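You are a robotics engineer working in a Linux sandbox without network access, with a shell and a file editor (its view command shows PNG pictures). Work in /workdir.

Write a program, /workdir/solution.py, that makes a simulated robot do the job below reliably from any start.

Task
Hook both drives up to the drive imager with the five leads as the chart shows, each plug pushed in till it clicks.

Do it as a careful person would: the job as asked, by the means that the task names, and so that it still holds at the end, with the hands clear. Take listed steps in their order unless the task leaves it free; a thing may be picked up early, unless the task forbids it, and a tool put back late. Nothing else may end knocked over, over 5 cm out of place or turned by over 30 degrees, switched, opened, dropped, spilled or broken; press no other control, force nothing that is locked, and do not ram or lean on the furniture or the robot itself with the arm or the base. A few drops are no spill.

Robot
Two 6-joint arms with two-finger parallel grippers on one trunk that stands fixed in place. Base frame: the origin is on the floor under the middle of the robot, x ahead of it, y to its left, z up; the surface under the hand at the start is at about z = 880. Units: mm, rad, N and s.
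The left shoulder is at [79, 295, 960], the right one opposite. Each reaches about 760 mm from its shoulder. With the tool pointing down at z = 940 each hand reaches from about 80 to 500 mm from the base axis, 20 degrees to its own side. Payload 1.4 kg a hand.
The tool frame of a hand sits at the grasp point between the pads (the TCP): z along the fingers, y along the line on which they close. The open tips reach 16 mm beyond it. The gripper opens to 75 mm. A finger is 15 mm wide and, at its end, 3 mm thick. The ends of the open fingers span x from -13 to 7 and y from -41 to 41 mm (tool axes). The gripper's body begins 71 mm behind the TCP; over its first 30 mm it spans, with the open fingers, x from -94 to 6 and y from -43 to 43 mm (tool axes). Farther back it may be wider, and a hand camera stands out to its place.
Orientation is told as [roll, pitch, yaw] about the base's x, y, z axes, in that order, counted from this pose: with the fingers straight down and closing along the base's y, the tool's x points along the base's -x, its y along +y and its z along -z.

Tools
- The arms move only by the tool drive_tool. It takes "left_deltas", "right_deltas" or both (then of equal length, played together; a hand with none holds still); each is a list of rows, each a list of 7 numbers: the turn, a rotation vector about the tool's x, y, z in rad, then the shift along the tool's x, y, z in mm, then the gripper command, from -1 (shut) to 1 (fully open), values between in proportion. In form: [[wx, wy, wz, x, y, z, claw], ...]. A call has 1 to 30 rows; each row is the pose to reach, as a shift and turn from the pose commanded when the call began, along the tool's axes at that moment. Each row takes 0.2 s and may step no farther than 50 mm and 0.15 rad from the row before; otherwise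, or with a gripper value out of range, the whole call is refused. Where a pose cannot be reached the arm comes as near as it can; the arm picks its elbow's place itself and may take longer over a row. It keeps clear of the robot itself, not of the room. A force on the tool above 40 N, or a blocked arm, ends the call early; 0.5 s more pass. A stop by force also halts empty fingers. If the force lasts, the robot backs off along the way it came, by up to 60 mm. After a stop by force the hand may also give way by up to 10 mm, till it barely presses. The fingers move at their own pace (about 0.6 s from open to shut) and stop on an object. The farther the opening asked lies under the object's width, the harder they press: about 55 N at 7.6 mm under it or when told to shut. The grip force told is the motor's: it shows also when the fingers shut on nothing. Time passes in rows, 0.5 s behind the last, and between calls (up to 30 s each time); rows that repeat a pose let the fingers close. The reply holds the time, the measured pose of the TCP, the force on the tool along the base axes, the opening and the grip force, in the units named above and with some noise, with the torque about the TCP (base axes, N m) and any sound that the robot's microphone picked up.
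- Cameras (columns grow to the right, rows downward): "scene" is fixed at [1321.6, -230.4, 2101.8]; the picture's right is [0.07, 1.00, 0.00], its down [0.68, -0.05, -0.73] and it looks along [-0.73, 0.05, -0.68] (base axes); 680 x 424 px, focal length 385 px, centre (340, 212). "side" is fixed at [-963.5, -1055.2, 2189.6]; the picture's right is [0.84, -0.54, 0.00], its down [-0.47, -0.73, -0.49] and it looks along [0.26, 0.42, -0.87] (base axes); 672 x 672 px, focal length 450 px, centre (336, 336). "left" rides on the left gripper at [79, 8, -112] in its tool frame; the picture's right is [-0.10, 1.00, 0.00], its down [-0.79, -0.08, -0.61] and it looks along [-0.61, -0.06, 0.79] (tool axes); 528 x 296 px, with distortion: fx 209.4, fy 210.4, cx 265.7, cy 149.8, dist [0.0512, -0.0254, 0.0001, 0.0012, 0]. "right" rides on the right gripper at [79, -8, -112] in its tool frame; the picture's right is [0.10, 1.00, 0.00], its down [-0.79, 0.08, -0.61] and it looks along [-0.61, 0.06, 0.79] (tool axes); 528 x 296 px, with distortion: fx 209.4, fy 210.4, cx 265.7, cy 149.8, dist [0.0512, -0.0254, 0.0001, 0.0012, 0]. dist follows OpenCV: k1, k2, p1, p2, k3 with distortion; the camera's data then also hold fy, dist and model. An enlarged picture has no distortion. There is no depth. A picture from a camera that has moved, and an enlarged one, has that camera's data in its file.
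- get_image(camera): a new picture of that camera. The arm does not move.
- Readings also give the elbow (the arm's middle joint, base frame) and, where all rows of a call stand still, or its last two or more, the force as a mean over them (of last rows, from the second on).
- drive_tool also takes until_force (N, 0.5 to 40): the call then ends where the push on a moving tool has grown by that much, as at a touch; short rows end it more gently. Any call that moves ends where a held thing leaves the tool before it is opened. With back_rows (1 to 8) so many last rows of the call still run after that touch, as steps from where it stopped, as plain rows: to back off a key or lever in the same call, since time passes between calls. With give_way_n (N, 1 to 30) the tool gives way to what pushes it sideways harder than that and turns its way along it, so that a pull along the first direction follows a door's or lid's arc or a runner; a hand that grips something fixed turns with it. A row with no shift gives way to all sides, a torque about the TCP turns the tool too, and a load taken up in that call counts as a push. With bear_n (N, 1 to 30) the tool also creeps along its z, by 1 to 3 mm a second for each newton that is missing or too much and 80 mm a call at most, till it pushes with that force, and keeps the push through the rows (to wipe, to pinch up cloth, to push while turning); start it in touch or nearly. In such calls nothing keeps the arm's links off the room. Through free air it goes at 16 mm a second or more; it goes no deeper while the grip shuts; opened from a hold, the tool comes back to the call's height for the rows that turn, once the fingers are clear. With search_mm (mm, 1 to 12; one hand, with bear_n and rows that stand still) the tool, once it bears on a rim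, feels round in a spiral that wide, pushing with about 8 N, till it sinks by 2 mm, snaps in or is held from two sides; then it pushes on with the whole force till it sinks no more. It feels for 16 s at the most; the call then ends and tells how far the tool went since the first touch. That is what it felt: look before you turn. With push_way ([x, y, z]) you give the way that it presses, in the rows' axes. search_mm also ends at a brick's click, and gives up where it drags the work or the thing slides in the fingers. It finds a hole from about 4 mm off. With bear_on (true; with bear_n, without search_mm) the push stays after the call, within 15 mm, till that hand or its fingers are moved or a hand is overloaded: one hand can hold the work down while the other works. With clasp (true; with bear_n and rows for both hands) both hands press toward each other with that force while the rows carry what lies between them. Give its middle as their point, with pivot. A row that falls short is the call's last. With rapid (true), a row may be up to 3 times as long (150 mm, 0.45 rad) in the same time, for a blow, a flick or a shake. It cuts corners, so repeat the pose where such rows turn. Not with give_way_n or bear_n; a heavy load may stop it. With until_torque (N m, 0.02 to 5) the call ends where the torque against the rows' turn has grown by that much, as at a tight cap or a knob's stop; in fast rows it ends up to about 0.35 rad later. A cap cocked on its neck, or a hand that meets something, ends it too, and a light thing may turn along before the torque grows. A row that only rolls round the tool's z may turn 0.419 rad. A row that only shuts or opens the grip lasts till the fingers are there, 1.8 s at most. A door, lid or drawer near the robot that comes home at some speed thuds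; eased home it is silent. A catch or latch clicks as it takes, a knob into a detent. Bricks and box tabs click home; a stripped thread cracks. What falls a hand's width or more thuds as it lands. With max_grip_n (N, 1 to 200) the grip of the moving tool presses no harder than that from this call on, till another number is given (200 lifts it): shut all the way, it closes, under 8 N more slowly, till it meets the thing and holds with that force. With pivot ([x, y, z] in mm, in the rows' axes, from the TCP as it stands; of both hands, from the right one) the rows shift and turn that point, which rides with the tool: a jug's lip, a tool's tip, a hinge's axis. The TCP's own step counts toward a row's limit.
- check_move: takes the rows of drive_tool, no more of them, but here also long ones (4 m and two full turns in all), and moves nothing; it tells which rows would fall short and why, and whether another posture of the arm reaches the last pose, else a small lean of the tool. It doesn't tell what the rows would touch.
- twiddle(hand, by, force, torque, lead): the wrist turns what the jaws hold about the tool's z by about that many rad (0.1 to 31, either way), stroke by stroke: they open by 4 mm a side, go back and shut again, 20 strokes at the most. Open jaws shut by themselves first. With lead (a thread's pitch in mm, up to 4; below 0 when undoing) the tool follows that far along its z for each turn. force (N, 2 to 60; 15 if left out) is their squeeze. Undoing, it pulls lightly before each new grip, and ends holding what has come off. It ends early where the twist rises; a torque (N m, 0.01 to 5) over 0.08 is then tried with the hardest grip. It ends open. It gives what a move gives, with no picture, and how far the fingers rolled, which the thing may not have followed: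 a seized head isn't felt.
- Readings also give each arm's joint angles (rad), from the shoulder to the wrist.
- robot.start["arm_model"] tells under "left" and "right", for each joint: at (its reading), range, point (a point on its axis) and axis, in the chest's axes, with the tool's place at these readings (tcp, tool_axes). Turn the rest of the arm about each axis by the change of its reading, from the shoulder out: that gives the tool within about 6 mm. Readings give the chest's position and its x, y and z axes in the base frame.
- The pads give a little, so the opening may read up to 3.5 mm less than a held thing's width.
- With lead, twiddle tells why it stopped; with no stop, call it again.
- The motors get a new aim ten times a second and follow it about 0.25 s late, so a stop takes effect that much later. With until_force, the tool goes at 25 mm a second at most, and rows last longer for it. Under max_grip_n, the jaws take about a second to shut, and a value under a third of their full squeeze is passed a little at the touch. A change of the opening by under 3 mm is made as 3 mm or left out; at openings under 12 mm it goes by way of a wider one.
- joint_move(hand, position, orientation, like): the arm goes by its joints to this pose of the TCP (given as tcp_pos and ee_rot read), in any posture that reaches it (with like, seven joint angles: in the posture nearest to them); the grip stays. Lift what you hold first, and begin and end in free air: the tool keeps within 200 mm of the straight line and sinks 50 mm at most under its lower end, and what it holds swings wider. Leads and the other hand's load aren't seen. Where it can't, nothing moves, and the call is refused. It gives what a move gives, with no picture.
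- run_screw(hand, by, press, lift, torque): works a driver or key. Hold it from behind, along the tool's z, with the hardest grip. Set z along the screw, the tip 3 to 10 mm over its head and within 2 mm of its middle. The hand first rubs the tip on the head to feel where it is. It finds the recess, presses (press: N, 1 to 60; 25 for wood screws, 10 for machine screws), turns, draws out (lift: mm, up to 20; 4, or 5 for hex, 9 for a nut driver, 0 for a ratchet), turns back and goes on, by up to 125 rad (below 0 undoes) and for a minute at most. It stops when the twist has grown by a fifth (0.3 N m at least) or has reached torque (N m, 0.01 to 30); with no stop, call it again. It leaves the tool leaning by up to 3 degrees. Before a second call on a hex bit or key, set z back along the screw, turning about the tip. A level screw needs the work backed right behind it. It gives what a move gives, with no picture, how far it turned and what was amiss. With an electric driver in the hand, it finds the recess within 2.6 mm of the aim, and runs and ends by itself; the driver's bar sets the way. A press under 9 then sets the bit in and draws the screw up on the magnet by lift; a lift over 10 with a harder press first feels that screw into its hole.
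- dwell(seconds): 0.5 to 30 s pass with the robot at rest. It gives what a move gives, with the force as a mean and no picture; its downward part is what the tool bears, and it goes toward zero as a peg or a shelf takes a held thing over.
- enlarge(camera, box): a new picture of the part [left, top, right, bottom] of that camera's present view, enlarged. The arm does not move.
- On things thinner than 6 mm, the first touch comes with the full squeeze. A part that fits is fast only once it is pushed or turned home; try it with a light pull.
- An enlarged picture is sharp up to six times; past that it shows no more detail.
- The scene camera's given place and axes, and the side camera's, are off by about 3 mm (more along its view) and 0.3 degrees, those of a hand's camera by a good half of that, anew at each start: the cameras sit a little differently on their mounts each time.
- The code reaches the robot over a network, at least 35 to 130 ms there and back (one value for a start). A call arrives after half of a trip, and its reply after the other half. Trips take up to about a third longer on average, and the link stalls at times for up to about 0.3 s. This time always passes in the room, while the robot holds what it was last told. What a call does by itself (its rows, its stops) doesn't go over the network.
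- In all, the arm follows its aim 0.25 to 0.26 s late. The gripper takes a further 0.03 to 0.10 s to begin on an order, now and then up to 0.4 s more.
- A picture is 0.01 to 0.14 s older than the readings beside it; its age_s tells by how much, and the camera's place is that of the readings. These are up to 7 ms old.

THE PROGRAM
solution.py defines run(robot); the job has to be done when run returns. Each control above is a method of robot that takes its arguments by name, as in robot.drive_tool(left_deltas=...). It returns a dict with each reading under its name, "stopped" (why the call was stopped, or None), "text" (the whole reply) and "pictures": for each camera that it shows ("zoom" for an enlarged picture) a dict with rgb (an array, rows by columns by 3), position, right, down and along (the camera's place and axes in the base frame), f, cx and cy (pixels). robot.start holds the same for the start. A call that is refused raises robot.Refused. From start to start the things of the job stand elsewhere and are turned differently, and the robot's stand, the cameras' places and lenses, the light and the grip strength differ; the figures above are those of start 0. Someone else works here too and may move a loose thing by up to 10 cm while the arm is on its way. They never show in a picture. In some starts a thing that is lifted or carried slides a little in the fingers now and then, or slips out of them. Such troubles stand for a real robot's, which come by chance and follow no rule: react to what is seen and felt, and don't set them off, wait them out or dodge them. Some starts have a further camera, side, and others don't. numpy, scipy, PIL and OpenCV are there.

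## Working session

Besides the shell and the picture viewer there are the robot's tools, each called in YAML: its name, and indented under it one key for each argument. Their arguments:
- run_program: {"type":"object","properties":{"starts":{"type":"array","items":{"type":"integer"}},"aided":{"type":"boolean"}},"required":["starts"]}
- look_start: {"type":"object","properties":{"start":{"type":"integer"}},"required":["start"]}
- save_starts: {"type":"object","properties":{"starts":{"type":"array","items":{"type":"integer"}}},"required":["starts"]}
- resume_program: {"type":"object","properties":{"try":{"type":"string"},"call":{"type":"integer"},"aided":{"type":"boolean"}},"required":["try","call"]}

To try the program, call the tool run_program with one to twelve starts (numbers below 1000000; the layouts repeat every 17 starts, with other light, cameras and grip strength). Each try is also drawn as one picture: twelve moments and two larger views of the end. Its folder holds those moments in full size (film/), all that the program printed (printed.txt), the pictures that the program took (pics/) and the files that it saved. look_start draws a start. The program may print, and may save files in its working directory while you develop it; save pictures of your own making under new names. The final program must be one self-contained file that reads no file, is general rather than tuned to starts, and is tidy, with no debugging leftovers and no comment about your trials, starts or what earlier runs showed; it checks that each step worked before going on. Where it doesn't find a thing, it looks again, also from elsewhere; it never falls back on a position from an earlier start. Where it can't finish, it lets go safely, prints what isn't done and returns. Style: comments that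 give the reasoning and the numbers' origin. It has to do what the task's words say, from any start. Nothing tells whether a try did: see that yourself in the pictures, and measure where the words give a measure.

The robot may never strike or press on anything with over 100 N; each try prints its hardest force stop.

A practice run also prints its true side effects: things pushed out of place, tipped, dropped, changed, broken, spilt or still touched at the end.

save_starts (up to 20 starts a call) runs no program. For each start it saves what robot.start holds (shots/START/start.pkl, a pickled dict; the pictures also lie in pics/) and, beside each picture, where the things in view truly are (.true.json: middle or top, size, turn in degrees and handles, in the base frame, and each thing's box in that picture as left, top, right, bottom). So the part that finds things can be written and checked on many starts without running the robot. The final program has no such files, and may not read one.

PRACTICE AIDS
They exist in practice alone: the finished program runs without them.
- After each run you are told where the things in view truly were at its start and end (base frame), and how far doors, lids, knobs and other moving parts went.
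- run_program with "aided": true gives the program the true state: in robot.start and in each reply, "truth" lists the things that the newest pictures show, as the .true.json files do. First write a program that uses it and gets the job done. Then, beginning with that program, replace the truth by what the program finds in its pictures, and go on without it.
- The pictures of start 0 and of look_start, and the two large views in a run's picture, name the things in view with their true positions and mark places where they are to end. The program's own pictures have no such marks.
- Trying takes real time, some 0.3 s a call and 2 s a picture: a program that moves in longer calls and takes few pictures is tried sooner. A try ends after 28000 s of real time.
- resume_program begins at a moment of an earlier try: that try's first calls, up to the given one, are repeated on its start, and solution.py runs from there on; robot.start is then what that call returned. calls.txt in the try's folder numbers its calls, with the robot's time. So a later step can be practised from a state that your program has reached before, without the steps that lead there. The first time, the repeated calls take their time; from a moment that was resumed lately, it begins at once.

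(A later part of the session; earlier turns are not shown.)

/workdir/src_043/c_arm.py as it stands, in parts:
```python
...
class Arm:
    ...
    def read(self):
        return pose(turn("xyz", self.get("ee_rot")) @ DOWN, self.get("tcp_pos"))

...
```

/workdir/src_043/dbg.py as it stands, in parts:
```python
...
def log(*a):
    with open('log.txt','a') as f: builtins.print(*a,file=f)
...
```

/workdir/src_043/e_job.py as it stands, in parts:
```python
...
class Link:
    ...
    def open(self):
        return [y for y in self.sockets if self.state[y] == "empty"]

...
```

View /workdir/v/m.png

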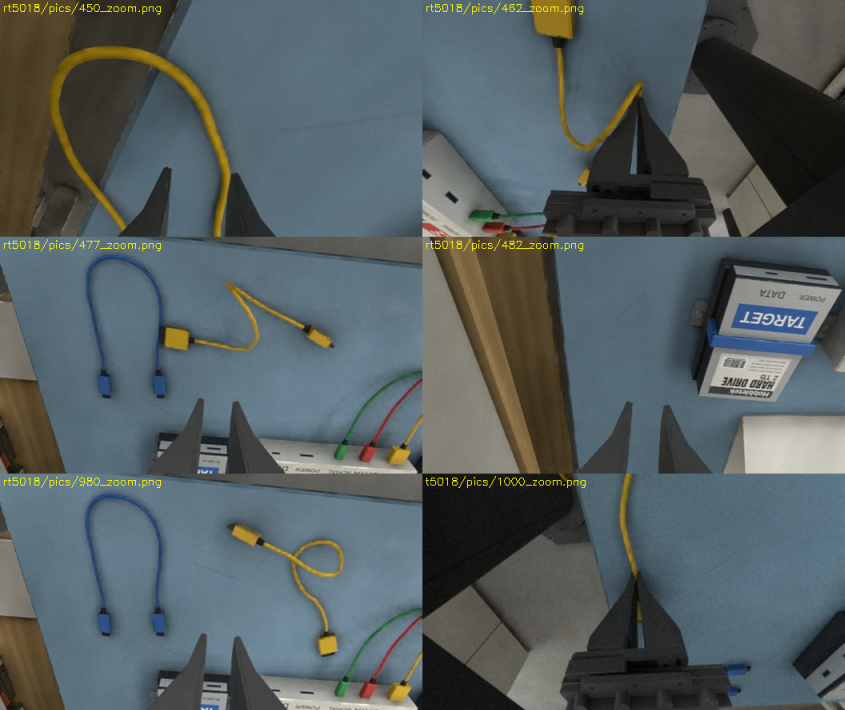

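```bash
cd /workdir && cat x6.py; echo ------; cat x7.py; echo ------; cat src/dbg.py; cat ed.py; cat b.sh; cat lg3.sh; cat st.py
```

```text
def begin(robot, states):
    robot = Rec(robot)
    robot.start = dict(robot.start)
    first = {s: robot.get_image(camera=s) for s in ("left", "right")}
    robot.start["pictures"] = {s: first[s]["pictures"][s] for s in first}
    job = Job(robot)
    for arm in job.arms:
        arm.in_step = False
        arm.travel(arm.tool())
        arm.park()
    job.orient()
    for link in job.links:
        for y in link.sockets:
            if y in states: link.state[y] = "home"; link.clicked.add(y)
    return robot, job
ALL = [249, 210, 177, 90, 43, 3, -45, -92, -185, -229]
def truth(robot, tag):
    r = robot.get_image(camera="scene")
    print(tag, sorted([(round(t['centre'][1],1), t['centre'][0]) for t in r['truth'] if 'plug' in t['name'] and 'module' not in t['name']]) if 'truth' in r else '')
------
def run(robot):
    global TIME_LIMIT
    TIME_LIMIT = 620
    robot, job = begin(robot, [])
    for k in (0, 1): job.connect(job.links[k])
    job.use(None)
    log("RESULT", [l.state for l in job.links])
------

import json, pickle, builtins, sys, traceback
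np.set_printoptions(suppress=True, linewidth=200, precision=2)
def log(*a):
    with open('log.txt','a') as f: builtins.print(*a,file=f)
class Rec:
    def __init__(s,robot): pickle.dump(robot.start,open('start.pkl','wb')); s.robot=robot; s.start=robot.start; s.Refused=robot.Refused; s.n=0
    def __getattr__(s,name):
        def f(**kw):
            r=getattr(s.robot,name)(**kw); s.n+=1; s.last=r
            with open('rec.jsonl','a') as fh:
                fh.write(json.dumps({'n':s.n,'call':name,'kw':kw,'r':{k:v for k,v in r.items() if k not in('pictures','text')},'text':r['text'][:300]},default=lambda o:o.tolist())+'\n')
            return r
        return f
def state(A,tag=''):
    T=A.tool(); e=Rotation.from_matrix(T[:3,:3]@DOWN).as_euler('ZYX',degrees=True)
    q=inverse(A.sign,A.read())[0]; qt=inverse(A.sign,A.told)[0]
    extra={k:v for k,v in A.reply.items() if not k.startswith(('left','right','chest','pictures','text','clock','stopped','truth','arm_model','stops so far'))}
    log(A.robot.n,tag,A.side,T[:3,3].round(1),e.round(1),'cmd-read',(A.told-A.read())[:3,3].round(1),'dq',np.round((qt-q)*1000).astype(int),'F',A.get('wrist_force'),'M',A.get('ft_torque'),'w',A.get('width'),A.get('finger_force'),A.reply['stopped'] or '',extra or '')
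def outside(robot,X,r,cams=('scene',)):
    for cam in cams:
        p=robot.start['pictures'][cam] if cam in robot.start['pictures'] else robot.get_image(camera=cam)['pictures'][cam]
        d=np.array(X,float)-p['position']; u,v=p['cx']+p['f']*(d@p['right'])/(d@p['along']), p['cy']+p['f']*(d@p['down'])/(d@p['along'])
        h=r*p['f']/np.linalg.norm(d); H,W=p['rgb'].shape[:2]
        robot.enlarge(camera=cam,box=[int(max(0,u-h)),int(max(0,v-h*H/W)),int(min(W,u+h)),int(min(H,v+h*H/W))])
def pstr(T):
    return f"{T[:3,3].round(1)} ypr {Rotation.from_matrix(T[:3,:3]).as_euler('ZYX',degrees=True).round(1)}"
def overlay(view,plugs,name=None,k=2,devices=False):
    im=cv2.resize(view.rgb[:,:,::-1].astype(np.uint8),None,fx=k,fy=k,interpolation=cv2.INTER_CUBIC)
    for colour,T,*rest in plugs:
        _,uv,_,c=plug_outline(view,T,KIND[colour])
        for p,cc in zip(uv,c): cv2.circle(im,tuple(np.clip((p*k-0.5)*8,-9e4,9e4).round().astype(int).tolist()),7,(255,255,255) if cc else (255,0,255),-1,cv2.LINE_AA,3)
        if rest: cv2.putText(im,'%.2f'%rest[0],tuple(np.clip(view.project(T[:3,3])*k,-9e3,9e3).astype(int).tolist()),0,0.4,(255,255,0),1)
    if devices:
        for p in device_edges_in(view,view.camera,np.zeros(view.size[::-1],np.float32))[1]: cv2.circle(im,tuple(((p*k-0.5)*8).round().astype(int).tolist()),6,(0,255,0),-1,cv2.LINE_AA,3)
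    if name: cv2.imwrite(name,im)
    return im
def keep(view,name):
    with open(name+'.pkl','wb') as f: pickle.dump({'rgb':view.rgb.astype(np.uint8),'f':view.f,'cx':view.centre[0],'cy':view.centre[1],'camera':view.camera,'mat':view.mat,'hidden':getattr(view,'hidden',np.zeros(1)).astype(bool)},f)
def draw_plan(P,plugs=(),cords=(),name=None,marks=()):
    im=np.zeros(P.grain.shape+(3,),np.float32); im[P.grain<3]=40; im+=P.maps['mat'][...,None]*50
    for c,bgr in (('blue',(255,90,0)),('green',(0,220,0)),('red',(0,0,255)),('yellow',(0,220,220))):
        m=P.maps[c][...,None]; im=im*(1-m)+m*np.array(bgr)
    im=im[::-1,::-1].astype(np.uint8).copy()
    def px(p): return tuple(int(round(8*a)) for a in ((GRID[0,-1,1]-p[1])/CELL,(GRID[-1,0,0]-p[0])/CELL))
    for c,T,*sh in plugs:
        w=WIDTH[KIND[c]]/2; pts=[px(p) for p in apply(T,[(-14,-w,0),(14,-w,0),(24,0,0),(14,w,0),(-14,w,0)])]
        cv2.polylines(im,[np.array(pts)],True,(255,255,255) if abs(T[2,2])>0.8 else (255,0,255),1,cv2.LINE_AA,3)
        if sh: cv2.putText(im,'%d'%(100*sh[0]),tuple(a//8+4 for a in pts[2]),0,0.33,(255,255,255))
    for c in cords:
        for p in c: cv2.circle(im,px(p),8,(255,255,255),-1,cv2.LINE_AA,3)
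    for p in marks: cv2.circle(im,px(p),40,(255,0,255),1,cv2.LINE_AA,3)
    if name: cv2.imwrite(name,im)
    return im
def show(job):
    n=job.arms[0].robot.n
    draw_plan(job.plan,[(l.colour,T) for l in job.loose for T in l.plugs],[c for l in job.loose for c in l.cords],'plan%03d.png'%n)
    log(n,'seen',' | '.join(l.colour+' '+' '.join('(%d,%d,%d%s)'%(T[0,3],T[1,3],np.degrees(heading(T)),'' if lies_flat(T) else ' SIDE') for T in l.plugs)+' %s'%[len(c)*6-6 for c in l.cords] for l in job.loose))
_pending=[]; _look=Arm.look; _drive=Arm.drive
def _flush():
    with open('views.jsonl','a') as f:
        for n,v in _pending: f.write(json.dumps({'n':n,'camera':v.camera.tolist(),'mat':v.mat.tolist()})+'\n')
    _pending.clear()
def _mylook(self,*a,**k):
    v=_look(self,*a,**k); _pending.append((getattr(self.robot,'n',0),v)); return v
def _mydrive(self,*a,**k):
    _flush(); return _drive(self,*a,**k)
Arm.look=_mylook; Arm.drive=_mydrive
def sub(f,a,b):
    s=open(f).read(); assert s.count(a)==1,(f,a,s.count(a)); open(f,'w').write(s.replace(a,b))
def between(f,a,b,new):
    s=open(f).read(); assert s.count(a)==1,(f,a,s.count(a)); i=s.index(a); j=s.index(b,i+1) if b else len(s); open(f,'w').write(s[:i]+new+s[j:])
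cd /workdir; cat src/a_geom.py src/b_view.py src/b2_plug.py src/b3_plan.py src/c_arm.py src/d_skill.py src/e_job.py src/dbg.py $1 > solution.py; python3 -c "import solution"
# events only; 'seen' lines only for the named colour
sh lg2.sh $1 400 | grep -v 'in socket.*\[-\?0\.[0-9]* ' | awk -v c="${2:-none}" '/ seen /{n=split($0,a,"|"); s=$1; for(i=1;i<=n;i++) if(index(a[i],c)) {sub(/^[0-9]+ seen/,"",a[i]); s=s a[i]}; if(c!="none") print s; next} /PUSH OK/{next} {print}' | sed -E 's/ lean [0-9.]+//; s/stopped in row [0-9]+ //; s/\(the readings.*//; s/\.[0-9]+//g' | cut -c1-${3:-130}
import sys,glob,re,numpy as np
outs=[]
for run in sorted(glob.glob(f'runs/{sys.argv[1]}_*')):
    L=open(run+'/log.txt').read().split('\n'); s=''; cur=None
    for l in L:
        if l.startswith('PLUG'):
            m=re.match(r'PLUG (\w+).* to (-?[\d.]+) (\w+)',l); s+=f' | {m[1][0]}{int(float(m[2]))}{m[3][0].upper()}'; n=0
        elif l.startswith('    tip'):
            n+=1
            if n%2==0: s+='.'
        elif l.startswith('   push') and 'snap' in l: s+=l.split()[1]
        elif 'PUSH FAILED' in l: s+='X'+('s' if 'True' in l else '')
        elif l.startswith('CARRY'): s+=' | C'+l.split()[1][0]
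        elif 'CARRY FAILED' in l: s+='X'
        elif l.startswith(('DRAW','PLACE','SWING','AGAIN')): s+=' | '+l.split()[0]
        elif 'left the tool' in l: s+='(slip)'
        elif 'passed its limit' in l: s+='(F)'
        elif 'in socket' in l:
            m=re.search(r'\[\s*(-?[\d.]+).*\] ([\d.]+)$',l); outs.append((float(m[1]),float(m[2])))
        elif l.startswith(('RESULT','ERROR')): s+=' '+l
    print(run[5:],s.replace(' | ',' '))
o=np.array(outs); print('out',np.sort(o[:,0])[:14],'max',o[:,0].max(),'share',np.sort(o[:,1])[:8])
```

```bash
cd /workdir && cat src/c_arm.py
```

```text
# ---------------------------------------------------------------- one arm

# The finger's pad in the tool's x and z, from its outline in the hand camera's picture.
PAD = np.array([(7, 15), (-5, 15), (-15, 2), (-25, -15), (-36, -35), (-94, -62), (10, -62)], float)
# The hand cameras' nominal lens; it only picks the part to enlarge, whose picture has its own data.
LENS = {"f": 209.4, "centre": np.array([265.7, 149.8]), "size": np.array([528, 296])}
BENCH_Z = 740.0      # a desk's height: a first guess, which the pictures then correct
# How unsure an arm's errors (see Arm.errors) are at first: its readings are out by 2 to 6 degrees.
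FIRST_SPREAD = np.array([0.04, 0.02, 0.02, 0.05, 0.05, 0.05, 20, 20, 10, 1.5, 1.5, 1.5])
DRIFT = np.r_[np.full(3, 0.001), np.full(3, 0.002), np.full(3, 0.3), np.zeros(3)]   # from look to look
PLAY = np.r_[np.full(3, 0.005), np.full(3, 1.0)]   # what sag and backlash add to the camera's pose


def hand_points(opening):
    """Points on the fingers, the gripper's body and the camera (tool frame)."""
    pad = np.vstack([np.linspace(a, b, 6) for a, b in zip(PAD, np.roll(PAD, -1, axis=0))])
    fingers = [(x, side * y, z) for x, z in pad for side in (1, -1)
               for y in (opening / 2, opening / 2 + 3 + 0.36 * (15 - z))]
    body = block(np.linspace(-94, 10, 5), np.linspace(-55, 55, 5), (-71, -130, -200))
    return np.vstack([fingers, body, block((65, 95), (-24, 24), (-127, -97))])


def keeps_clear(heights, tool, opening):
    """Whether the hand, in this pose, stays above all that stands on the bench."""
    points = apply(tool, hand_points(opening))
    return np.all(points[:, 2] > read_plan(heights, points) - 5)


class Arm:
    """Moves one hand in the bench frame and learns, from pictures of the devices, how its
    readings differ from where it truly is."""

    def __init__(self, robot, side):
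        self.robot, self.side, self.sign = robot, side, 1 if side == "left" else -1
        self.reply = robot.start
        self.told, self.in_step = self.read(), True     # the last command, and whether it is known exactly
        self.opening = self.reply[side + "_width"]
        self.mount = inv(self.read()) @ camera_pose(robot.start["pictures"][side])
        # Errors of the six joint readings (rad), the bench origin in the base frame and the
        # camera's error on its mount (mm), with their covariance.
        self.errors = np.zeros(12)
        self.spread = np.diag(FIRST_SPREAD**2)
        self.play = np.eye(4)            # what these left unexplained at the last look (tool frame)
        self.mat, self.oriented = None, False   # the mat's hue in its camera, and whether it has found the devices
        self.aim = np.array([0.0, 0.7])  # how far beside a socket to aim: the joints' friction lands a plug low

    def get(self, name):
        return np.array(self.reply[f"{self.side}_{name}"])

    def read(self):
        return pose(turn("xyz", self.get("ee_rot")) @ DOWN, self.get("tcp_pos"))

    def true_from(self, read):
        return shift(*-self.errors[6:9]) @ forward(self.sign, inverse(self.sign, read)[0] + self.errors[:6]) @ self.play

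    def joints_for(self, tool):
        q, stretch = inverse(self.sign, shift(*self.errors[6:9]) @ tool @ inv(self.play))
        return q - self.errors[:6], stretch

    def read_for(self, tool):
        return forward(self.sign, self.joints_for(tool)[0])

    def tool(self):
        return self.true_from(self.read())

    def camera_on_tool(self):
        return shift(*self.errors[9:]) @ self.mount

    def slack(self, tool):
        """How far inside the arm's reach a pose lies (rad; 250 mm of stretch count as one)."""
        q, stretch = self.joints_for(tool)
        return min((q - JOINT_LOW).min(), (JOINT_HIGH - q).min(), (MOST_STRETCH - stretch) / 250)

    def eased(self, tool):
        """The pose with its fingers leant outward as far as the wrist's range and the reach ask."""
        x, y, _ = tool[:3, 3] + self.errors[6:9] - arm_root(self.sign)
        axis = np.array([y, -x, 0]) / np.hypot(x, y)
        for _ in range(12):
            q, stretch = self.joints_for(tool)
            excess = max((q[3] - JOINT_HIGH[3]) / 2, (stretch - MOST_STRETCH) / 300)
            if excess <= 0:
                break
            tool = pose(Rotation.from_rotvec(axis * min(excess + 0.002, 0.1)).as_matrix() @ tool[:3, :3], tool[:3, 3])
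        return tool

    def rows_between(self, start, goal, speed):
        """Readings along a straight line, the wrist's joints turning evenly, within a row's limits."""
        q0, q1 = self.joints_for(start)[0], self.joints_for(goal)[0]
        count = 1
        while True:
            rows = [self.read_for(self.eased(pose(self.true_from(forward(self.sign, q0 + (q1 - q0) * share))[:3, :3],
                                                  (start + (goal - start) * share)[:3, 3])))
                    for share in np.linspace(0, 1, count + 1)[1:-1]] + [self.read_for(goal)]
            steps = np.array([untwist(inv(a) @ b) for a, b in zip([self.read_for(start)] + rows, rows)])
            # A row may go 0.15 rad and 50 mm; a seventh of that is kept to spare.
            pace = (np.linalg.norm(steps.reshape(-1, 2, 3), axis=2) / (0.13, 42)).max()
            if pace <= speed or count > 200:
                return rows
            count = int(np.ceil(count * pace / speed))

    def move(self, *goals, opening=None, hold=1, speed=1.0, smooth=False):
        """Pass through these poses and hold the last for some rows. False if the arm didn't get there."""
        goals = [self.true_from(self.told), *map(self.eased, goals)]
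        if any(self.slack(goal) < -0.08 for goal in goals[1:]):
            log("OUT OF REACH", [round(self.slack(goal), 2) for goal in goals], pstr(goals[-1]))  #dbg
            return False
        path = [row for start, goal in zip(goals, goals[1:]) for row in self.rows_between(start, goal, speed)]
        if smooth:    # a mean over 4 rows, one swing of a hanging lead, doesn't set it swinging
            joints = np.array([inverse(self.sign, T)[0] for T in [self.told] * 3 + path + path[-1:] * 3])
            path = [forward(self.sign, joints[k:k + 4].mean(0)) for k in range(len(joints) - 3)]
        self.opening = self.opening if opening is None else opening
        return self.drive(path + [self.read_for(goals[-1])] * hold)

    def drive(self, reads, **options):
        """Send a row for each of these readings. False if the robot stopped or refused."""
        for first in range(0, len(reads), 30):
            part = reads[first:first + 30]
            try:
                self.reply = self.robot.drive_tool(**self.rows(part), **options)
            except self.robot.Refused:
                log("REFUSED", sys.exc_info()[1])  #dbg
                return False
            self.told = part[-1]
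            if self.reply["stopped"]:
                log("STOP", self.reply["stopped"])  #dbg
                self.told, self.in_step = self.read(), False
                return False
        return True

    def rows(self, reads):
        claw = float(self.opening / 37.5 - 1)
        return {self.side + "_deltas": [[*map(float, untwist(inv(self.told) @ T)), claw] for T in reads]}

    def free_of_itself(self, *tools):
        """Whether the robot's own body lets the hand pass through these poses."""
        try:
            reply = self.robot.check_move(**self.rows([self.read_for(self.eased(T)) for T in tools]))
        except self.robot.Refused:
            return False
        if "would fall short" in reply["text"]: log("   check:", reply["text"][:150])  #dbg
        return "would fall short" not in reply["text"]

    def lag(self):
        return np.linalg.norm((self.told - self.read())[:3, 3])

    def catch_up(self):
        """Rows count from the last command. That isn't known after a stop, nor after a row that fell
        short, of which only a lag beyond the 6 mm that friction leaves in free air tells. A move by
        the joints to where the hand is makes it known again."""
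        if self.lag() > 6 or not self.in_step:
            log("RESYNC", (self.told - self.read())[:3, 3], self.in_step)  #dbg
            self.told = self.read()
            try:
                self.reply = self.robot.joint_move(hand=self.side, position=self.get("tcp_pos").tolist(),
                                                   orientation=self.get("ee_rot").tolist(),
                                                   like=self.get("joint angles").tolist())
                self.in_step = not self.reply["stopped"]
                if self.lag() > 2 or not self.in_step: log("RESYNC MOVED", self.lag(), self.reply["stopped"])  #dbg
            except self.robot.Refused:
                log("RESYNC REFUSED", sys.exc_info()[1])  #dbg
                self.in_step = False

    def travel(self, *goals, **options):
        """Move into free air. False if the hand was stopped or ends far from its goal."""
        arrived = self.move(*goals, **options) and self.lag() < 16
        if self.lag() >= 16: log("FELL SHORT", (self.told - self.read())[:3, 3])  #dbg
        self.catch_up()
        return arrived

    def touch_down(self, tool, beyond=0.0):
        """Go down to a pose, or this far beyond it, unless the fingers touch before: in free air the
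        force reads under 4 N, seldom 5. Friction leaves the hand up to 10 mm behind its command, the
        more the farther out it is. Tells how far above the pose it ends."""
        lag = (self.true_from(self.told) - self.tool())[:3, 3]
        aim = shift(*lag[:2], np.clip(lag[2], -3, 0) + 1) @ tool
        step = np.linalg.norm((self.told[:3, 3] - arm_root(self.sign))[:2]) / 120
        moving = self.move(*(shift(z=z) @ aim for z in (16, 11, 8, 6, 4, 2, 0)), speed=0.3)
        for _ in range(5):
            short = self.tool()[2, 3] - tool[2, 3]
            log("    short", round(short, 1), (self.tool() - tool)[:2, 3], "F", self.get("wrist_force"))  #dbg
            if not moving or short < 1 - beyond or self.get("wrist_force")[2] > (6.5 if short > 2 else 4.5):
                break
            aim = shift(z=-step) @ aim
            moving = self.move(aim, speed=0.05)
        return self.tool()[2, 3] - tool[2, 3]

    def folded(self, outward, reach=190, height=180):
        """Drawn in and raised: the whole hand is then more than 370 mm above the bench."""
        bearing = self.sign * outward
        place = arm_root(self.sign) + [reach * np.cos(bearing), reach * np.sin(bearing), height]
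        return self.true_from(tool_pose(place, bearing, 0.6))

    def park(self):
        """Fold the arm first and only then swing it, so that it passes over what stands by. From close
        by the trunk, which bars that way, it first has to reach out."""
        if np.linalg.norm((self.true_from(self.told) - self.folded(0.4))[:3, 3]) > 20:
            x, y, _ = self.told[:3, 3] - arm_root(self.sign)
            outward = max(0.0, self.sign * np.arctan2(y, x))
            if not self.travel(self.folded(outward), self.folded(0.4), opening=75, hold=0):
                self.travel(self.folded(0, 360, 40), self.folded(0), self.folded(0.4), hold=0)

    def hidden_by_hand(self, view):
        """A mask of what the fingers and the gripper's body cover in this hand's picture."""
        inner = self.get("width") / 2 - 1.5
        fingers = [[(x + dx, side * y, z + 2) for x, z in PAD for dx in (2, -2)
                    for y in (inner, inner + 6.5 + 0.36 * (15 - z))] for side in (1, -1)]
        tool = view.camera @ inv(self.camera_on_tool())
        return view.covered_by(apply(tool, solid) for solid in fingers + [block((-96, 8), (-60, 60), (-75, -62))])

    def look(self, at=None, width=None):
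        """A picture of the whole view, or of a patch this wide (mm) round a point."""
        box = np.r_[0, 0, LENS["size"]]
        if at is not None:
            point = apply(inv(self.tool() @ self.camera_on_tool()), at)
            half = LENS["size"] / 2 * np.clip(width * LENS["f"] / point[2] / LENS["size"][0], 1 / 6, 1)
            middle = np.clip(LENS["centre"] + LENS["f"] * point[:2] / point[2], half, LENS["size"] - half)
            box = np.r_[middle - half, middle + half]
        picture = self.robot.enlarge(camera=self.side, box=[int(round(b)) for b in box])["pictures"]["zoom"]
        read = camera_pose(picture) @ inv(self.mount)
        view = View(picture, self.true_from(read) @ self.camera_on_tool(), self.mat)
        view.read = read
        return view

    def pin(self, views, camera, spread, hidden):
        """Fit pictures from one pose, the widest first, to the devices, from this guess of the camera's
        pose and its covariance. Gives the share of edges found in the best one, and both anew."""
        best = 0.0
        for view in views:
            guess, view.camera = view.camera, camera
            mask = np.maximum(self.hidden_by_hand(view), view.covered_by(hidden))
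            fit = fit_devices(view, spread, mask, least=10 if best else 25)
            view.camera = guess
            log("  cal fit", fit and round(fit[2], 2), fit and untwist(inv(camera) @ fit[0]) * [57, 57, 57, 1, 1, 1])  #dbg
            if fit and fit[2] > 0.5:
                camera, spread, best = fit[0], np.linalg.inv(np.linalg.inv(spread) + fit[1]), max(best, fit[2])
        return best, camera, spread

    def calibrate(self, views, hidden=()):
        """Learn the arm's errors from these pictures by a Kalman filter's step. Tells whether the
        devices were recognised. If they fit poorly, what was learnt in other postures is doubted."""
        def camera(errors):
            tool = shift(*-errors[6:9]) @ forward(self.sign, joints + errors[:6])
            return tool @ shift(*errors[9:]) @ self.mount

        joints = inverse(self.sign, views[0].read)[0]
        expected = camera(self.errors)
        J = np.array([untwist(inv(expected) @ camera(self.errors + d)) / 1e-4 for d in np.eye(12) * 1e-4]).T
        best = (0.0,)
        for doubt in (DRIFT, FIRST_SPREAD / 2):
            if best[0] < 0.7:
                prior = self.spread + np.diag(doubt**2)
                before = J @ prior @ J.T + np.diag(PLAY**2)
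                fit = self.pin(views, expected, before, hidden)
                best = (*fit, before, prior) if fit[0] > best[0] + 0.1 else best
        if not best[0]:
            log("calibrate failed")  #dbg
            return False
        _, found, after, before, prior = best
        gain = prior @ J.T @ np.linalg.inv(before)
        self.errors = self.errors + gain @ untwist(inv(expected) @ found)
        self.spread = prior - gain @ (before - after) @ gain.T
        self.play = self.camera_on_tool() @ inv(camera(self.errors)) @ found @ inv(self.camera_on_tool())
        for view in views:
            view.camera = found
        return True

    def find_devices(self):
        """Look for the devices from above, from further places if need be."""
        for x, y, yaw in ((450, 170, 0.0), (450, 40, -0.3), (360, 170, 0.0), (480, 280, 0.0), (380, 20, -0.3)):
            self.errors, self.play, self.mat = np.r_[np.zeros(8), BENCH_Z, np.zeros(3)], np.eye(4), None
            self.spread = np.diag(FIRST_SPREAD**2)
            self.move(tool_pose((x, self.sign * y, 230), self.sign * yaw, 0.0))
            view = self.look()
            x, y, yaw, score = labels_in(view)
            log("labels", self.side, x, y, yaw, score)  #dbg
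            # A turn of the devices on the bench is the same as an error of the arm's first joint.
            root = arm_root(self.sign) * [1, 1, 0]
            self.errors[0], self.mat = self.sign * yaw, view.mat
            self.errors[6:9] = root + turn("z", -yaw) @ ([x, y, BENCH_Z] - root)
            view = self.look((20, 0, 40), 560)
            if score > 0.25 and self.calibrate([view]):
                # What lies just before the devices is the mat for certain.
                uv = view.project(block(np.arange(-100, -10, 3), np.arange(-250, 250, 3), (0,)))
                self.mat = commonest_hue(sample(view.soft, uv[view.inside(uv)]))
                # A single view tells turns from shifts only poorly: stay open to the next ones.
                self.spread += np.diag(FIRST_SPREAD**2) / 16
                self.oriented = True
                return True
        return False

    def look_over(self, plan, x, y):
        """Add a patch of 560 x 300 mm round this point to the plan. It is seen in the upper half of
        the picture, which the fingers don't hide; 260 mm is as high as they can point straight down."""
        for back in np.arange(x - 70, -210, -10):
            tool = self.eased(tool_pose((back, max(y, UPSTAND_Y + 110), 260), 0, 0))
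            camera = tool @ self.camera_on_tool()
            ray = camera[:3, :3] @ (0, -LENS["centre"][1] / LENS["f"], 1)
            if camera[0, 3] - ray[0] * camera[2, 3] / ray[2] < x - 130:
                break
        self.travel(tool, opening=75)
        self.calibrate([self.look()], plan.seated)
        for opening in (75, 14):     # what the fingers hide at one opening shows at the other
            if opening != self.opening:
                self.move(opening=opening, hold=2)
            view = self.look((x, y, 0), 560)
            plan.add(view, self.hidden_by_hand(view))
```

```bash
cd /workdir && cat > cst.py <<'E'
import glob,re,sys,collections
rows=[]
for run in sorted(glob.glob('runs/0[2-9]*_start*')):
    try: L=open(run+'/log.txt').read().split('\n')
    except: continue
    for i,l in enumerate(L):
        if l.startswith('CARRY'):
            m=re.match(r'CARRY (\w+) \[\s*(\S+)\s+(\S+)\s*\] by (\w+) at \[\s*(\S+)\s+(\S+)\s*\] longer (\S+) lean (\S+) to (\S+) cost (\d+)',l)
            if not m: continue
            j=i+1; failed=False
            while j<len(L) and not L[j].startswith(('CARRY','PLUG','=====','PLACE','NO ')): 
                failed|='CARRY FAILED' in L[j]; j+=1
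            nxt=L[j][:12] if j<len(L) else ''
            rows.append((run[5:],m[1],float(m[5]),float(m[6]),float(m[7]),float(m[8]),int(m[10]),failed,nxt))
print(len(rows), sum(r[7] for r in rows))
print('front'); [print(r) for r in rows if r[2]<-232]
print('off-centre'); [print(r) for r in rows if r[4]>175]
E
python3 cst.py | cut -c1-130
```

```text
474 58
front
('022_start1', 'blue', -251.0, 106.35, 150.0, 0.14, 8, True, 'CARRY blue [')
('022_start1', 'blue', -232.42, 140.05, 186.0, 0.26, 61, False, 'CARRY green ')
('022_start1', 'green', -248.47, 3.23, 150.0, 0.0, 0, False, 'PLUG green [')
('022_start1', 'red', -248.89, -83.83, 162.0, 0.0, 22, False, 'PLUG red [-6')
('022_start8', 'blue', -240.93, 133.7, 150.0, 0.07, 3, True, 'CARRY blue [')
('022_start8', 'red', -233.56, -138.37, 186.0, 0.0, 36, False, 'CARRY red [-')
('023_start1', 'blue', -251.73, 105.05, 150.0, 0.14, 8, True, 'CARRY blue [')
('023_start1', 'blue', -251.11, 104.87, 150.0, 0.14, 88, True, 'CARRY blue [')
('023_start1', 'blue', -232.77, 139.27, 186.0, 0.26, 129, False, 'CARRY yellow')
('023_start4', 'blue', -257.34, 143.16, 162.0, 0.0, 22, False, 'CARRY blue [')
('023_start8', 'blue', -240.36, 133.71, 150.0, 0.07, 4, False, 'CARRY yellow')
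('024_start15', 'red', -255.44, 12.98, 210.0, 0.0, 288, False, 'CARRY blue [')
('024_start4', 'blue', -255.83, 154.92, 150.0, 0.1, 4, False, 'PLUG green [')
('024_start8', 'blue', -240.46, 132.94, 150.0, 0.07, 3, False, 'PLUG green [')
('024_start8', 'red', -246.57, -103.8, 150.0, 0.0, 0, True, 'CARRY red [-')
('024_start8', 'red', -246.73, -103.66, 150.0, 0.0, 90, False, 'PLUG red [-8')
('028_start18', 'blue', -251.0, 109.74, 150.0, 0.15, 10, False, 'PLUG green [')
('028_start18', 'red', -248.9, -83.39, 162.0, 0.0, 12, False, 'PLUG red [-8')
('028_start22', 'red', -236.97, -52.65, 162.0, 0.0, 12, False, 'PLUG red [-8')
('028_start26', 'red', -264.03, -50.21, 174.0, 0.0, 106, False, 'CARRY blue [')
('028_start27', 'red', -250.3, -165.68, 186.0, 0.26, 134, False, 'PLUG red [-9')
('028_start28', 'blue', -233.56, 28.19, 150.0, 0.0, 0, False, 'PLUG green [')
('028_start33', 'blue', -261.16, -8.5, 210.0, 0.0, 288, False, 'PLUG green [')
('028_start33', 'red', -257.93, -118.51, 198.0, 0.0, 184, False, 'CARRY red [-')
('030_start38', 'blue', -253.78, 159.82, 150.0, 0.12, 9, False, 'PLUG green [')
('030_start42', 'blue', -239.35, 137.6, 150.0, 0.07, 4, False, 'PLUG green [')
('030_start42', 'red', -247.29, -102.98, 150.0, 0.0, 10, False, 'PLUG red [-8')
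('030_start43', 'red', -264.42, -50.18, 174.0, 0.0, 106, False, 'CARRY red [-')
('030_start44', 'red', -249.89, -165.88, 186.0, 0.25, 134, False, 'PLUG red [-1')
('030_start49', 'red', -255.41, 14.53, 210.0, 0.0, 288, False, 'CARRY blue [')
('030_start50', 'blue', -260.51, -9.55, 210.0, 0.0, 288, False, 'PLUG green [')
('030_start50', 'red', -258.42, -117.71, 198.0, 0.0, 184, False, 'PLUG red [-1')
('039_start60', 'red', -255.55, -43.25, 186.0, 0.0, 164, False, 'CARRY blue [')
('040_start52', 'blue', -251.11, 110.47, 150.0, 0.16, 13, False, 'PLUG green [')
('040_start52', 'red', -248.48, -83.57, 162.0, 0.0, 12, False, 'PLUG red [-8')
('040_start55', 'blue', -253.65, 160.13, 150.0, 0.12, 9, False, 'PLUG green [')
('040_start59', 'blue', -239.98, 138.29, 150.0, 0.08, 4, False, 'PLUG green [')
('040_start59', 'red', -247.64, -103.48, 150.0, 0.0, 10, False, 'CARRY red [-')
('040_start61', 'red', -250.4, -165.88, 186.0, 0.26, 130, False, 'PLUG red [-9')
('040_start62', 'blue', -232.89, 30.7, 150.0, 0.0, 0, False, 'PLUG green [')
('040_start65', 'red', -232.59, -117.22, 150.0, 0.02, 3, False, 'PLUG red [-7')
('042_start101', 'blue', -260.51, -9.23, 210.0, 0.0, 288, False, 'PLUG green [')
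('042_start101', 'red', -258.4, -118.16, 198.0, 0.0, 184, False, 'PLUG red [-1')
('042_start111', 'red', -264.44, -52.65, 174.0, 0.0, 116, False, 'CARRY yellow')
('042_start128', 'red', -264.65, -49.99, 174.0, 0.0, 106, False, 'PLUG red [-1')
('042_start137', 'blue', -250.53, 110.23, 150.0, 0.17, 14, False, 'PLUG green [')
('042_start137', 'red', -248.93, -83.83, 162.0, 0.0, 12, False, 'PLUG red [-8')
('042_start66', 'red', -254.82, 16.35, 210.0, 0.0, 348, False, 'CARRY blue [')
('042_start67', 'blue', -261.39, -9.62, 210.0, 0.0, 348, False, 'PLUG green [')
('042_start67', 'red', -258.68, -118.03, 198.0, 0.0, 184, False, 'CARRY red [-')
('042_start77', 'red', -261.13, -108.19, 186.0, 0.0, 104, False, 'CARRY red [-')
('042_start84', 'blue', -260.43, -8.46, 210.0, 0.0, 288, False, 'PLUG green [')
('042_start84', 'red', -258.75, -117.9, 198.0, 0.0, 184, False, 'CARRY red [-')
('042_start84', 'red', -242.6, 261.37, 186.0, 0.0, 104, False, 'PLUG red [-1')
('047_start128', 'red', -255.96, -44.43, 186.0, 0.0, 164, False, 'CARRY yellow')
('047_start5009', 'blue', -233.23, 27.68, 150.0, 0.0, 0, False, 'PLUG green [')
('047_start5018', 'yellow', -268.75, 14.77, 162.0, 0.0, 12, True, "===== ('imag")
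('047_start5018', 'yellow', -267.75, 16.53, 162.0, 0.0, 92, False, "===== ('imag")
('047_start5024', 'red', -255.52, -44.27, 186.0, 0.0, 164, False, 'CARRY yellow')
('047_start5026', 'blue', -235.34, 35.74, 150.0, 0.0, 0, False, 'PLUG green [')
('047_start5041', 'red', -264.92, -51.59, 174.0, 0.0, 106, False, 'PLUG red [-1')
('047_start5065', 'blue', -260.71, -9.57, 210.0, 0.0, 288, False, 'PLUG green [')
('047_start5065', 'red', -257.98, -118.4, 198.0, 0.0, 184, False, 'CARRY red [-')
off-centre
('022_start1', 'blue', -232.42, 140.05, 186.0, 0.26, 61, False, 'CARRY green ')
('022_start1', 'yellow', 3.51, -335.05, 246.0, 0.0, 96, False, 'CARRY yellow')
('022_start1', 'yellow', -164.78, -141.6, 198.0, 0.0, 48, False, 'CARRY yellow')
('022_start8', 'blue', -217.59, 165.5, 186.0, 0.18, 55, False, 'CARRY green ')
('022_start8', 'red', -233.56, -138.37, 186.0, 0.0, 36, False, 'CARRY red [-')
('022_start8', 'yellow', -34.36, -390.77, 186.0, 0.0, 46, False, 'CARRY yellow')
('022_start8', 'yellow', -216.94, -280.54, 186.0, 0.0, 36, True, 'CARRY yellow')
('023_start1', 'blue', -232.77, 139.27, 186.0, 0.26, 129, False, 'CARRY yellow')
('023_start8', 'yellow', -33.44, -391.14, 186.0, 0.0, 114, False, 'PLUG yellow ')
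('024_start15', 'red', -255.44, 12.98, 210.0, 0.0, 288, False, 'CARRY blue [')
('024_start3', 'yellow', 113.98, -404.02, 210.0, 0.41, 329, True, 'CARRY yellow')
('024_start3', 'yellow', 103.62, -410.2, 198.0, 0.37, 301, False, 'PLUG yellow ')
('024_start8', 'yellow', -33.17, -390.95, 186.0, 0.0, 114, False, 'PLUG yellow ')
('028_start26', 'blue', -205.25, 97.59, 186.0, 0.0, 104, False, 'CARRY red [-')
('028_start27', 'red', -250.3, -165.68, 186.0, 0.26, 134, False, 'PLUG red [-9')
('028_start27', 'yellow', 72.81, -324.23, 186.0, 0.27, 187, False, 'CARRY yellow')
('028_start30', 'blue', -180.68, 101.26, 186.0, 0.0, 104, False, 'PLUG green [')
('028_start33', 'blue', -261.16, -8.5, 210.0, 0.0, 288, False, 'PLUG green [')
('028_start33', 'red', -257.93, -118.51, 198.0, 0.0, 184, False, 'CARRY red [-')
('028_start33', 'yellow', -128.73, -388.07, 198.0, 0.0, 194, True, 'CARRY yellow')
('030_start37', 'yellow', 102.95, -410.33, 198.0, 0.37, 293, True, 'CARRY blue [')
('030_start37', 'yellow', 104.89, -412.06, 198.0, 0.38, 375, False, 'PLUG yellow ')
('030_start42', 'yellow', -33.92, -391.0, 186.0, 0.0, 114, False, 'PLUG yellow ')
('030_start44', 'red', -249.89, -165.88, 186.0, 0.25, 134, False, 'PLUG red [-1')
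('030_start49', 'red', -255.41, 14.53, 210.0, 0.0, 288, False, 'CARRY blue [')
('030_start49', 'yellow', -121.33, -348.9, 198.0, 0.0, 184, False, 'PLUG yellow ')
('030_start50', 'blue', -260.51, -9.55, 210.0, 0.0, 288, False, 'PLUG green [')
('030_start50', 'red', -258.42, -117.71, 198.0, 0.0, 184, False, 'PLUG red [-1')
('030_start50', 'yellow', -128.03, -389.78, 198.0, 0.0, 194, False, 'CARRY yellow')
('030_start53', 'yellow', -7.14, -339.38, 186.0, 0.01, 105, False, 'PLUG yellow ')
('037_start43', 'yellow', -57.06, 130.55, 186.0, 0.0, 104, True, 'CARRY yellow')
('037_start43', 'yellow', -57.52, 127.45, 186.0, 0.0, 184, True, 'CARRY green ')
('037_start43', 'yellow', -79.12, 137.9, 210.0, 0.0, 458, True, 'CARRY yellow')
('037_start43', 'yellow', -83.19, 148.07, 222.0, 0.0, 505, True, 'CARRY yellow')
('037_start43', 'yellow', -86.57, 123.25, 210.0, 0.0, 588, False, 'PLUG green [')
('039_start54', 'yellow', 102.84, -412.29, 198.0, 0.38, 389, True, 'CARRY yellow')
('039_start54', 'yellow', 103.15, -410.33, 198.0, 0.37, 472, True, 'CARRY blue [')
('039_start54', 'yellow', 104.21, -411.46, 198.0, 0.38, 552, False, 'PLUG yellow ')
('039_start60', 'red', -255.55, -43.25, 186.0, 0.0, 164, False, 'CARRY blue [')
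('040_start59', 'yellow', -33.89, -392.19, 186.0, 0.0, 114, False, 'PLUG yellow ')
('040_start61', 'red', -250.4, -165.88, 186.0, 0.26, 130, False, 'PLUG red [-9')
('042_start101', 'blue', -260.51, -9.23, 210.0, 0.0, 288, False, 'PLUG green [')
('042_start101', 'red', -258.4, -118.16, 198.0, 0.0, 184, False, 'PLUG red [-1')
('042_start101', 'yellow', -128.69, -389.58, 198.0, 0.0, 194, False, 'CARRY yellow')
('042_start128', 'green', -180.18, 21.1, 186.0, 0.0, 204, False, 'PLUG green [')
('042_start66', 'red', -254.82, 16.35, 210.0, 0.0, 348, False, 'CARRY blue [')
('042_start67', 'blue', -261.39, -9.62, 210.0, 0.0, 348, False, 'PLUG green [')
('042_start67', 'red', -258.68, -118.03, 198.0, 0.0, 184, False, 'CARRY red [-')
('042_start67', 'yellow', -129.28, -388.25, 198.0, 0.0, 194, False, 'CARRY yellow')
('042_start71', 'yellow', 113.15, -402.72, 210.0, 0.42, 423, True, 'NO CARRY yel')
('042_start77', 'red', -261.13, -108.19, 186.0, 0.0, 104, False, 'CARRY red [-')
('042_start77', 'yellow', -206.54, 429.84, 246.0, 0.0, 747, False, 'CARRY yellow')
('042_start84', 'blue', -260.43, -8.46, 210.0, 0.0, 288, False, 'PLUG green [')
('042_start84', 'red', -258.75, -117.9, 198.0, 0.0, 184, False, 'CARRY red [-')
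('042_start84', 'red', -242.6, 261.37, 186.0, 0.0, 104, False, 'PLUG red [-1')
('042_start84', 'yellow', -128.8, -389.06, 198.0, 0.0, 194, False, 'CARRY yellow')
('042_start88', 'yellow', 103.77, -411.24, 198.0, 0.38, 390, False, 'PLUG yellow ')
('047_start105', 'yellow', 102.19, -410.53, 198.0, 0.37, 387, False, 'PLUG yellow ')
('047_start122', 'yellow', 112.93, -403.8, 210.0, 0.42, 416, True, 'CARRY yellow')
('047_start122', 'yellow', 105.52, -412.32, 198.0, 0.39, 471, False, 'PLUG yellow ')
('047_start128', 'red', -255.96, -44.43, 186.0, 0.0, 164, False, 'CARRY yellow')
('047_start5018', 'yellow', 104.36, -412.09, 198.0, 0.38, 397, False, 'CARRY yellow')
('047_start5018', 'yellow', -141.41, -120.01, 186.0, 0.0, 104, True, 'CARRY yellow')
('047_start5018', 'yellow', -210.66, -73.33, 186.0, 0.0, 104, False, 'CARRY yellow')
('047_start5024', 'red', -255.52, -44.27, 186.0, 0.0, 164, False, 'CARRY yellow')
('047_start5065', 'blue', -260.71, -9.57, 210.0, 0.0, 288, False, 'PLUG green [')
('047_start5065', 'red', -257.98, -118.4, 198.0, 0.0, 184, False, 'CARRY red [-')
('047_start5065', 'yellow', -128.7, -389.57, 198.0, 0.0, 194, False, 'CARRY yellow')
('047_start71', 'yellow', 104.45, -411.45, 198.0, 0.39, 402, False, 'PLUG yellow ')
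```

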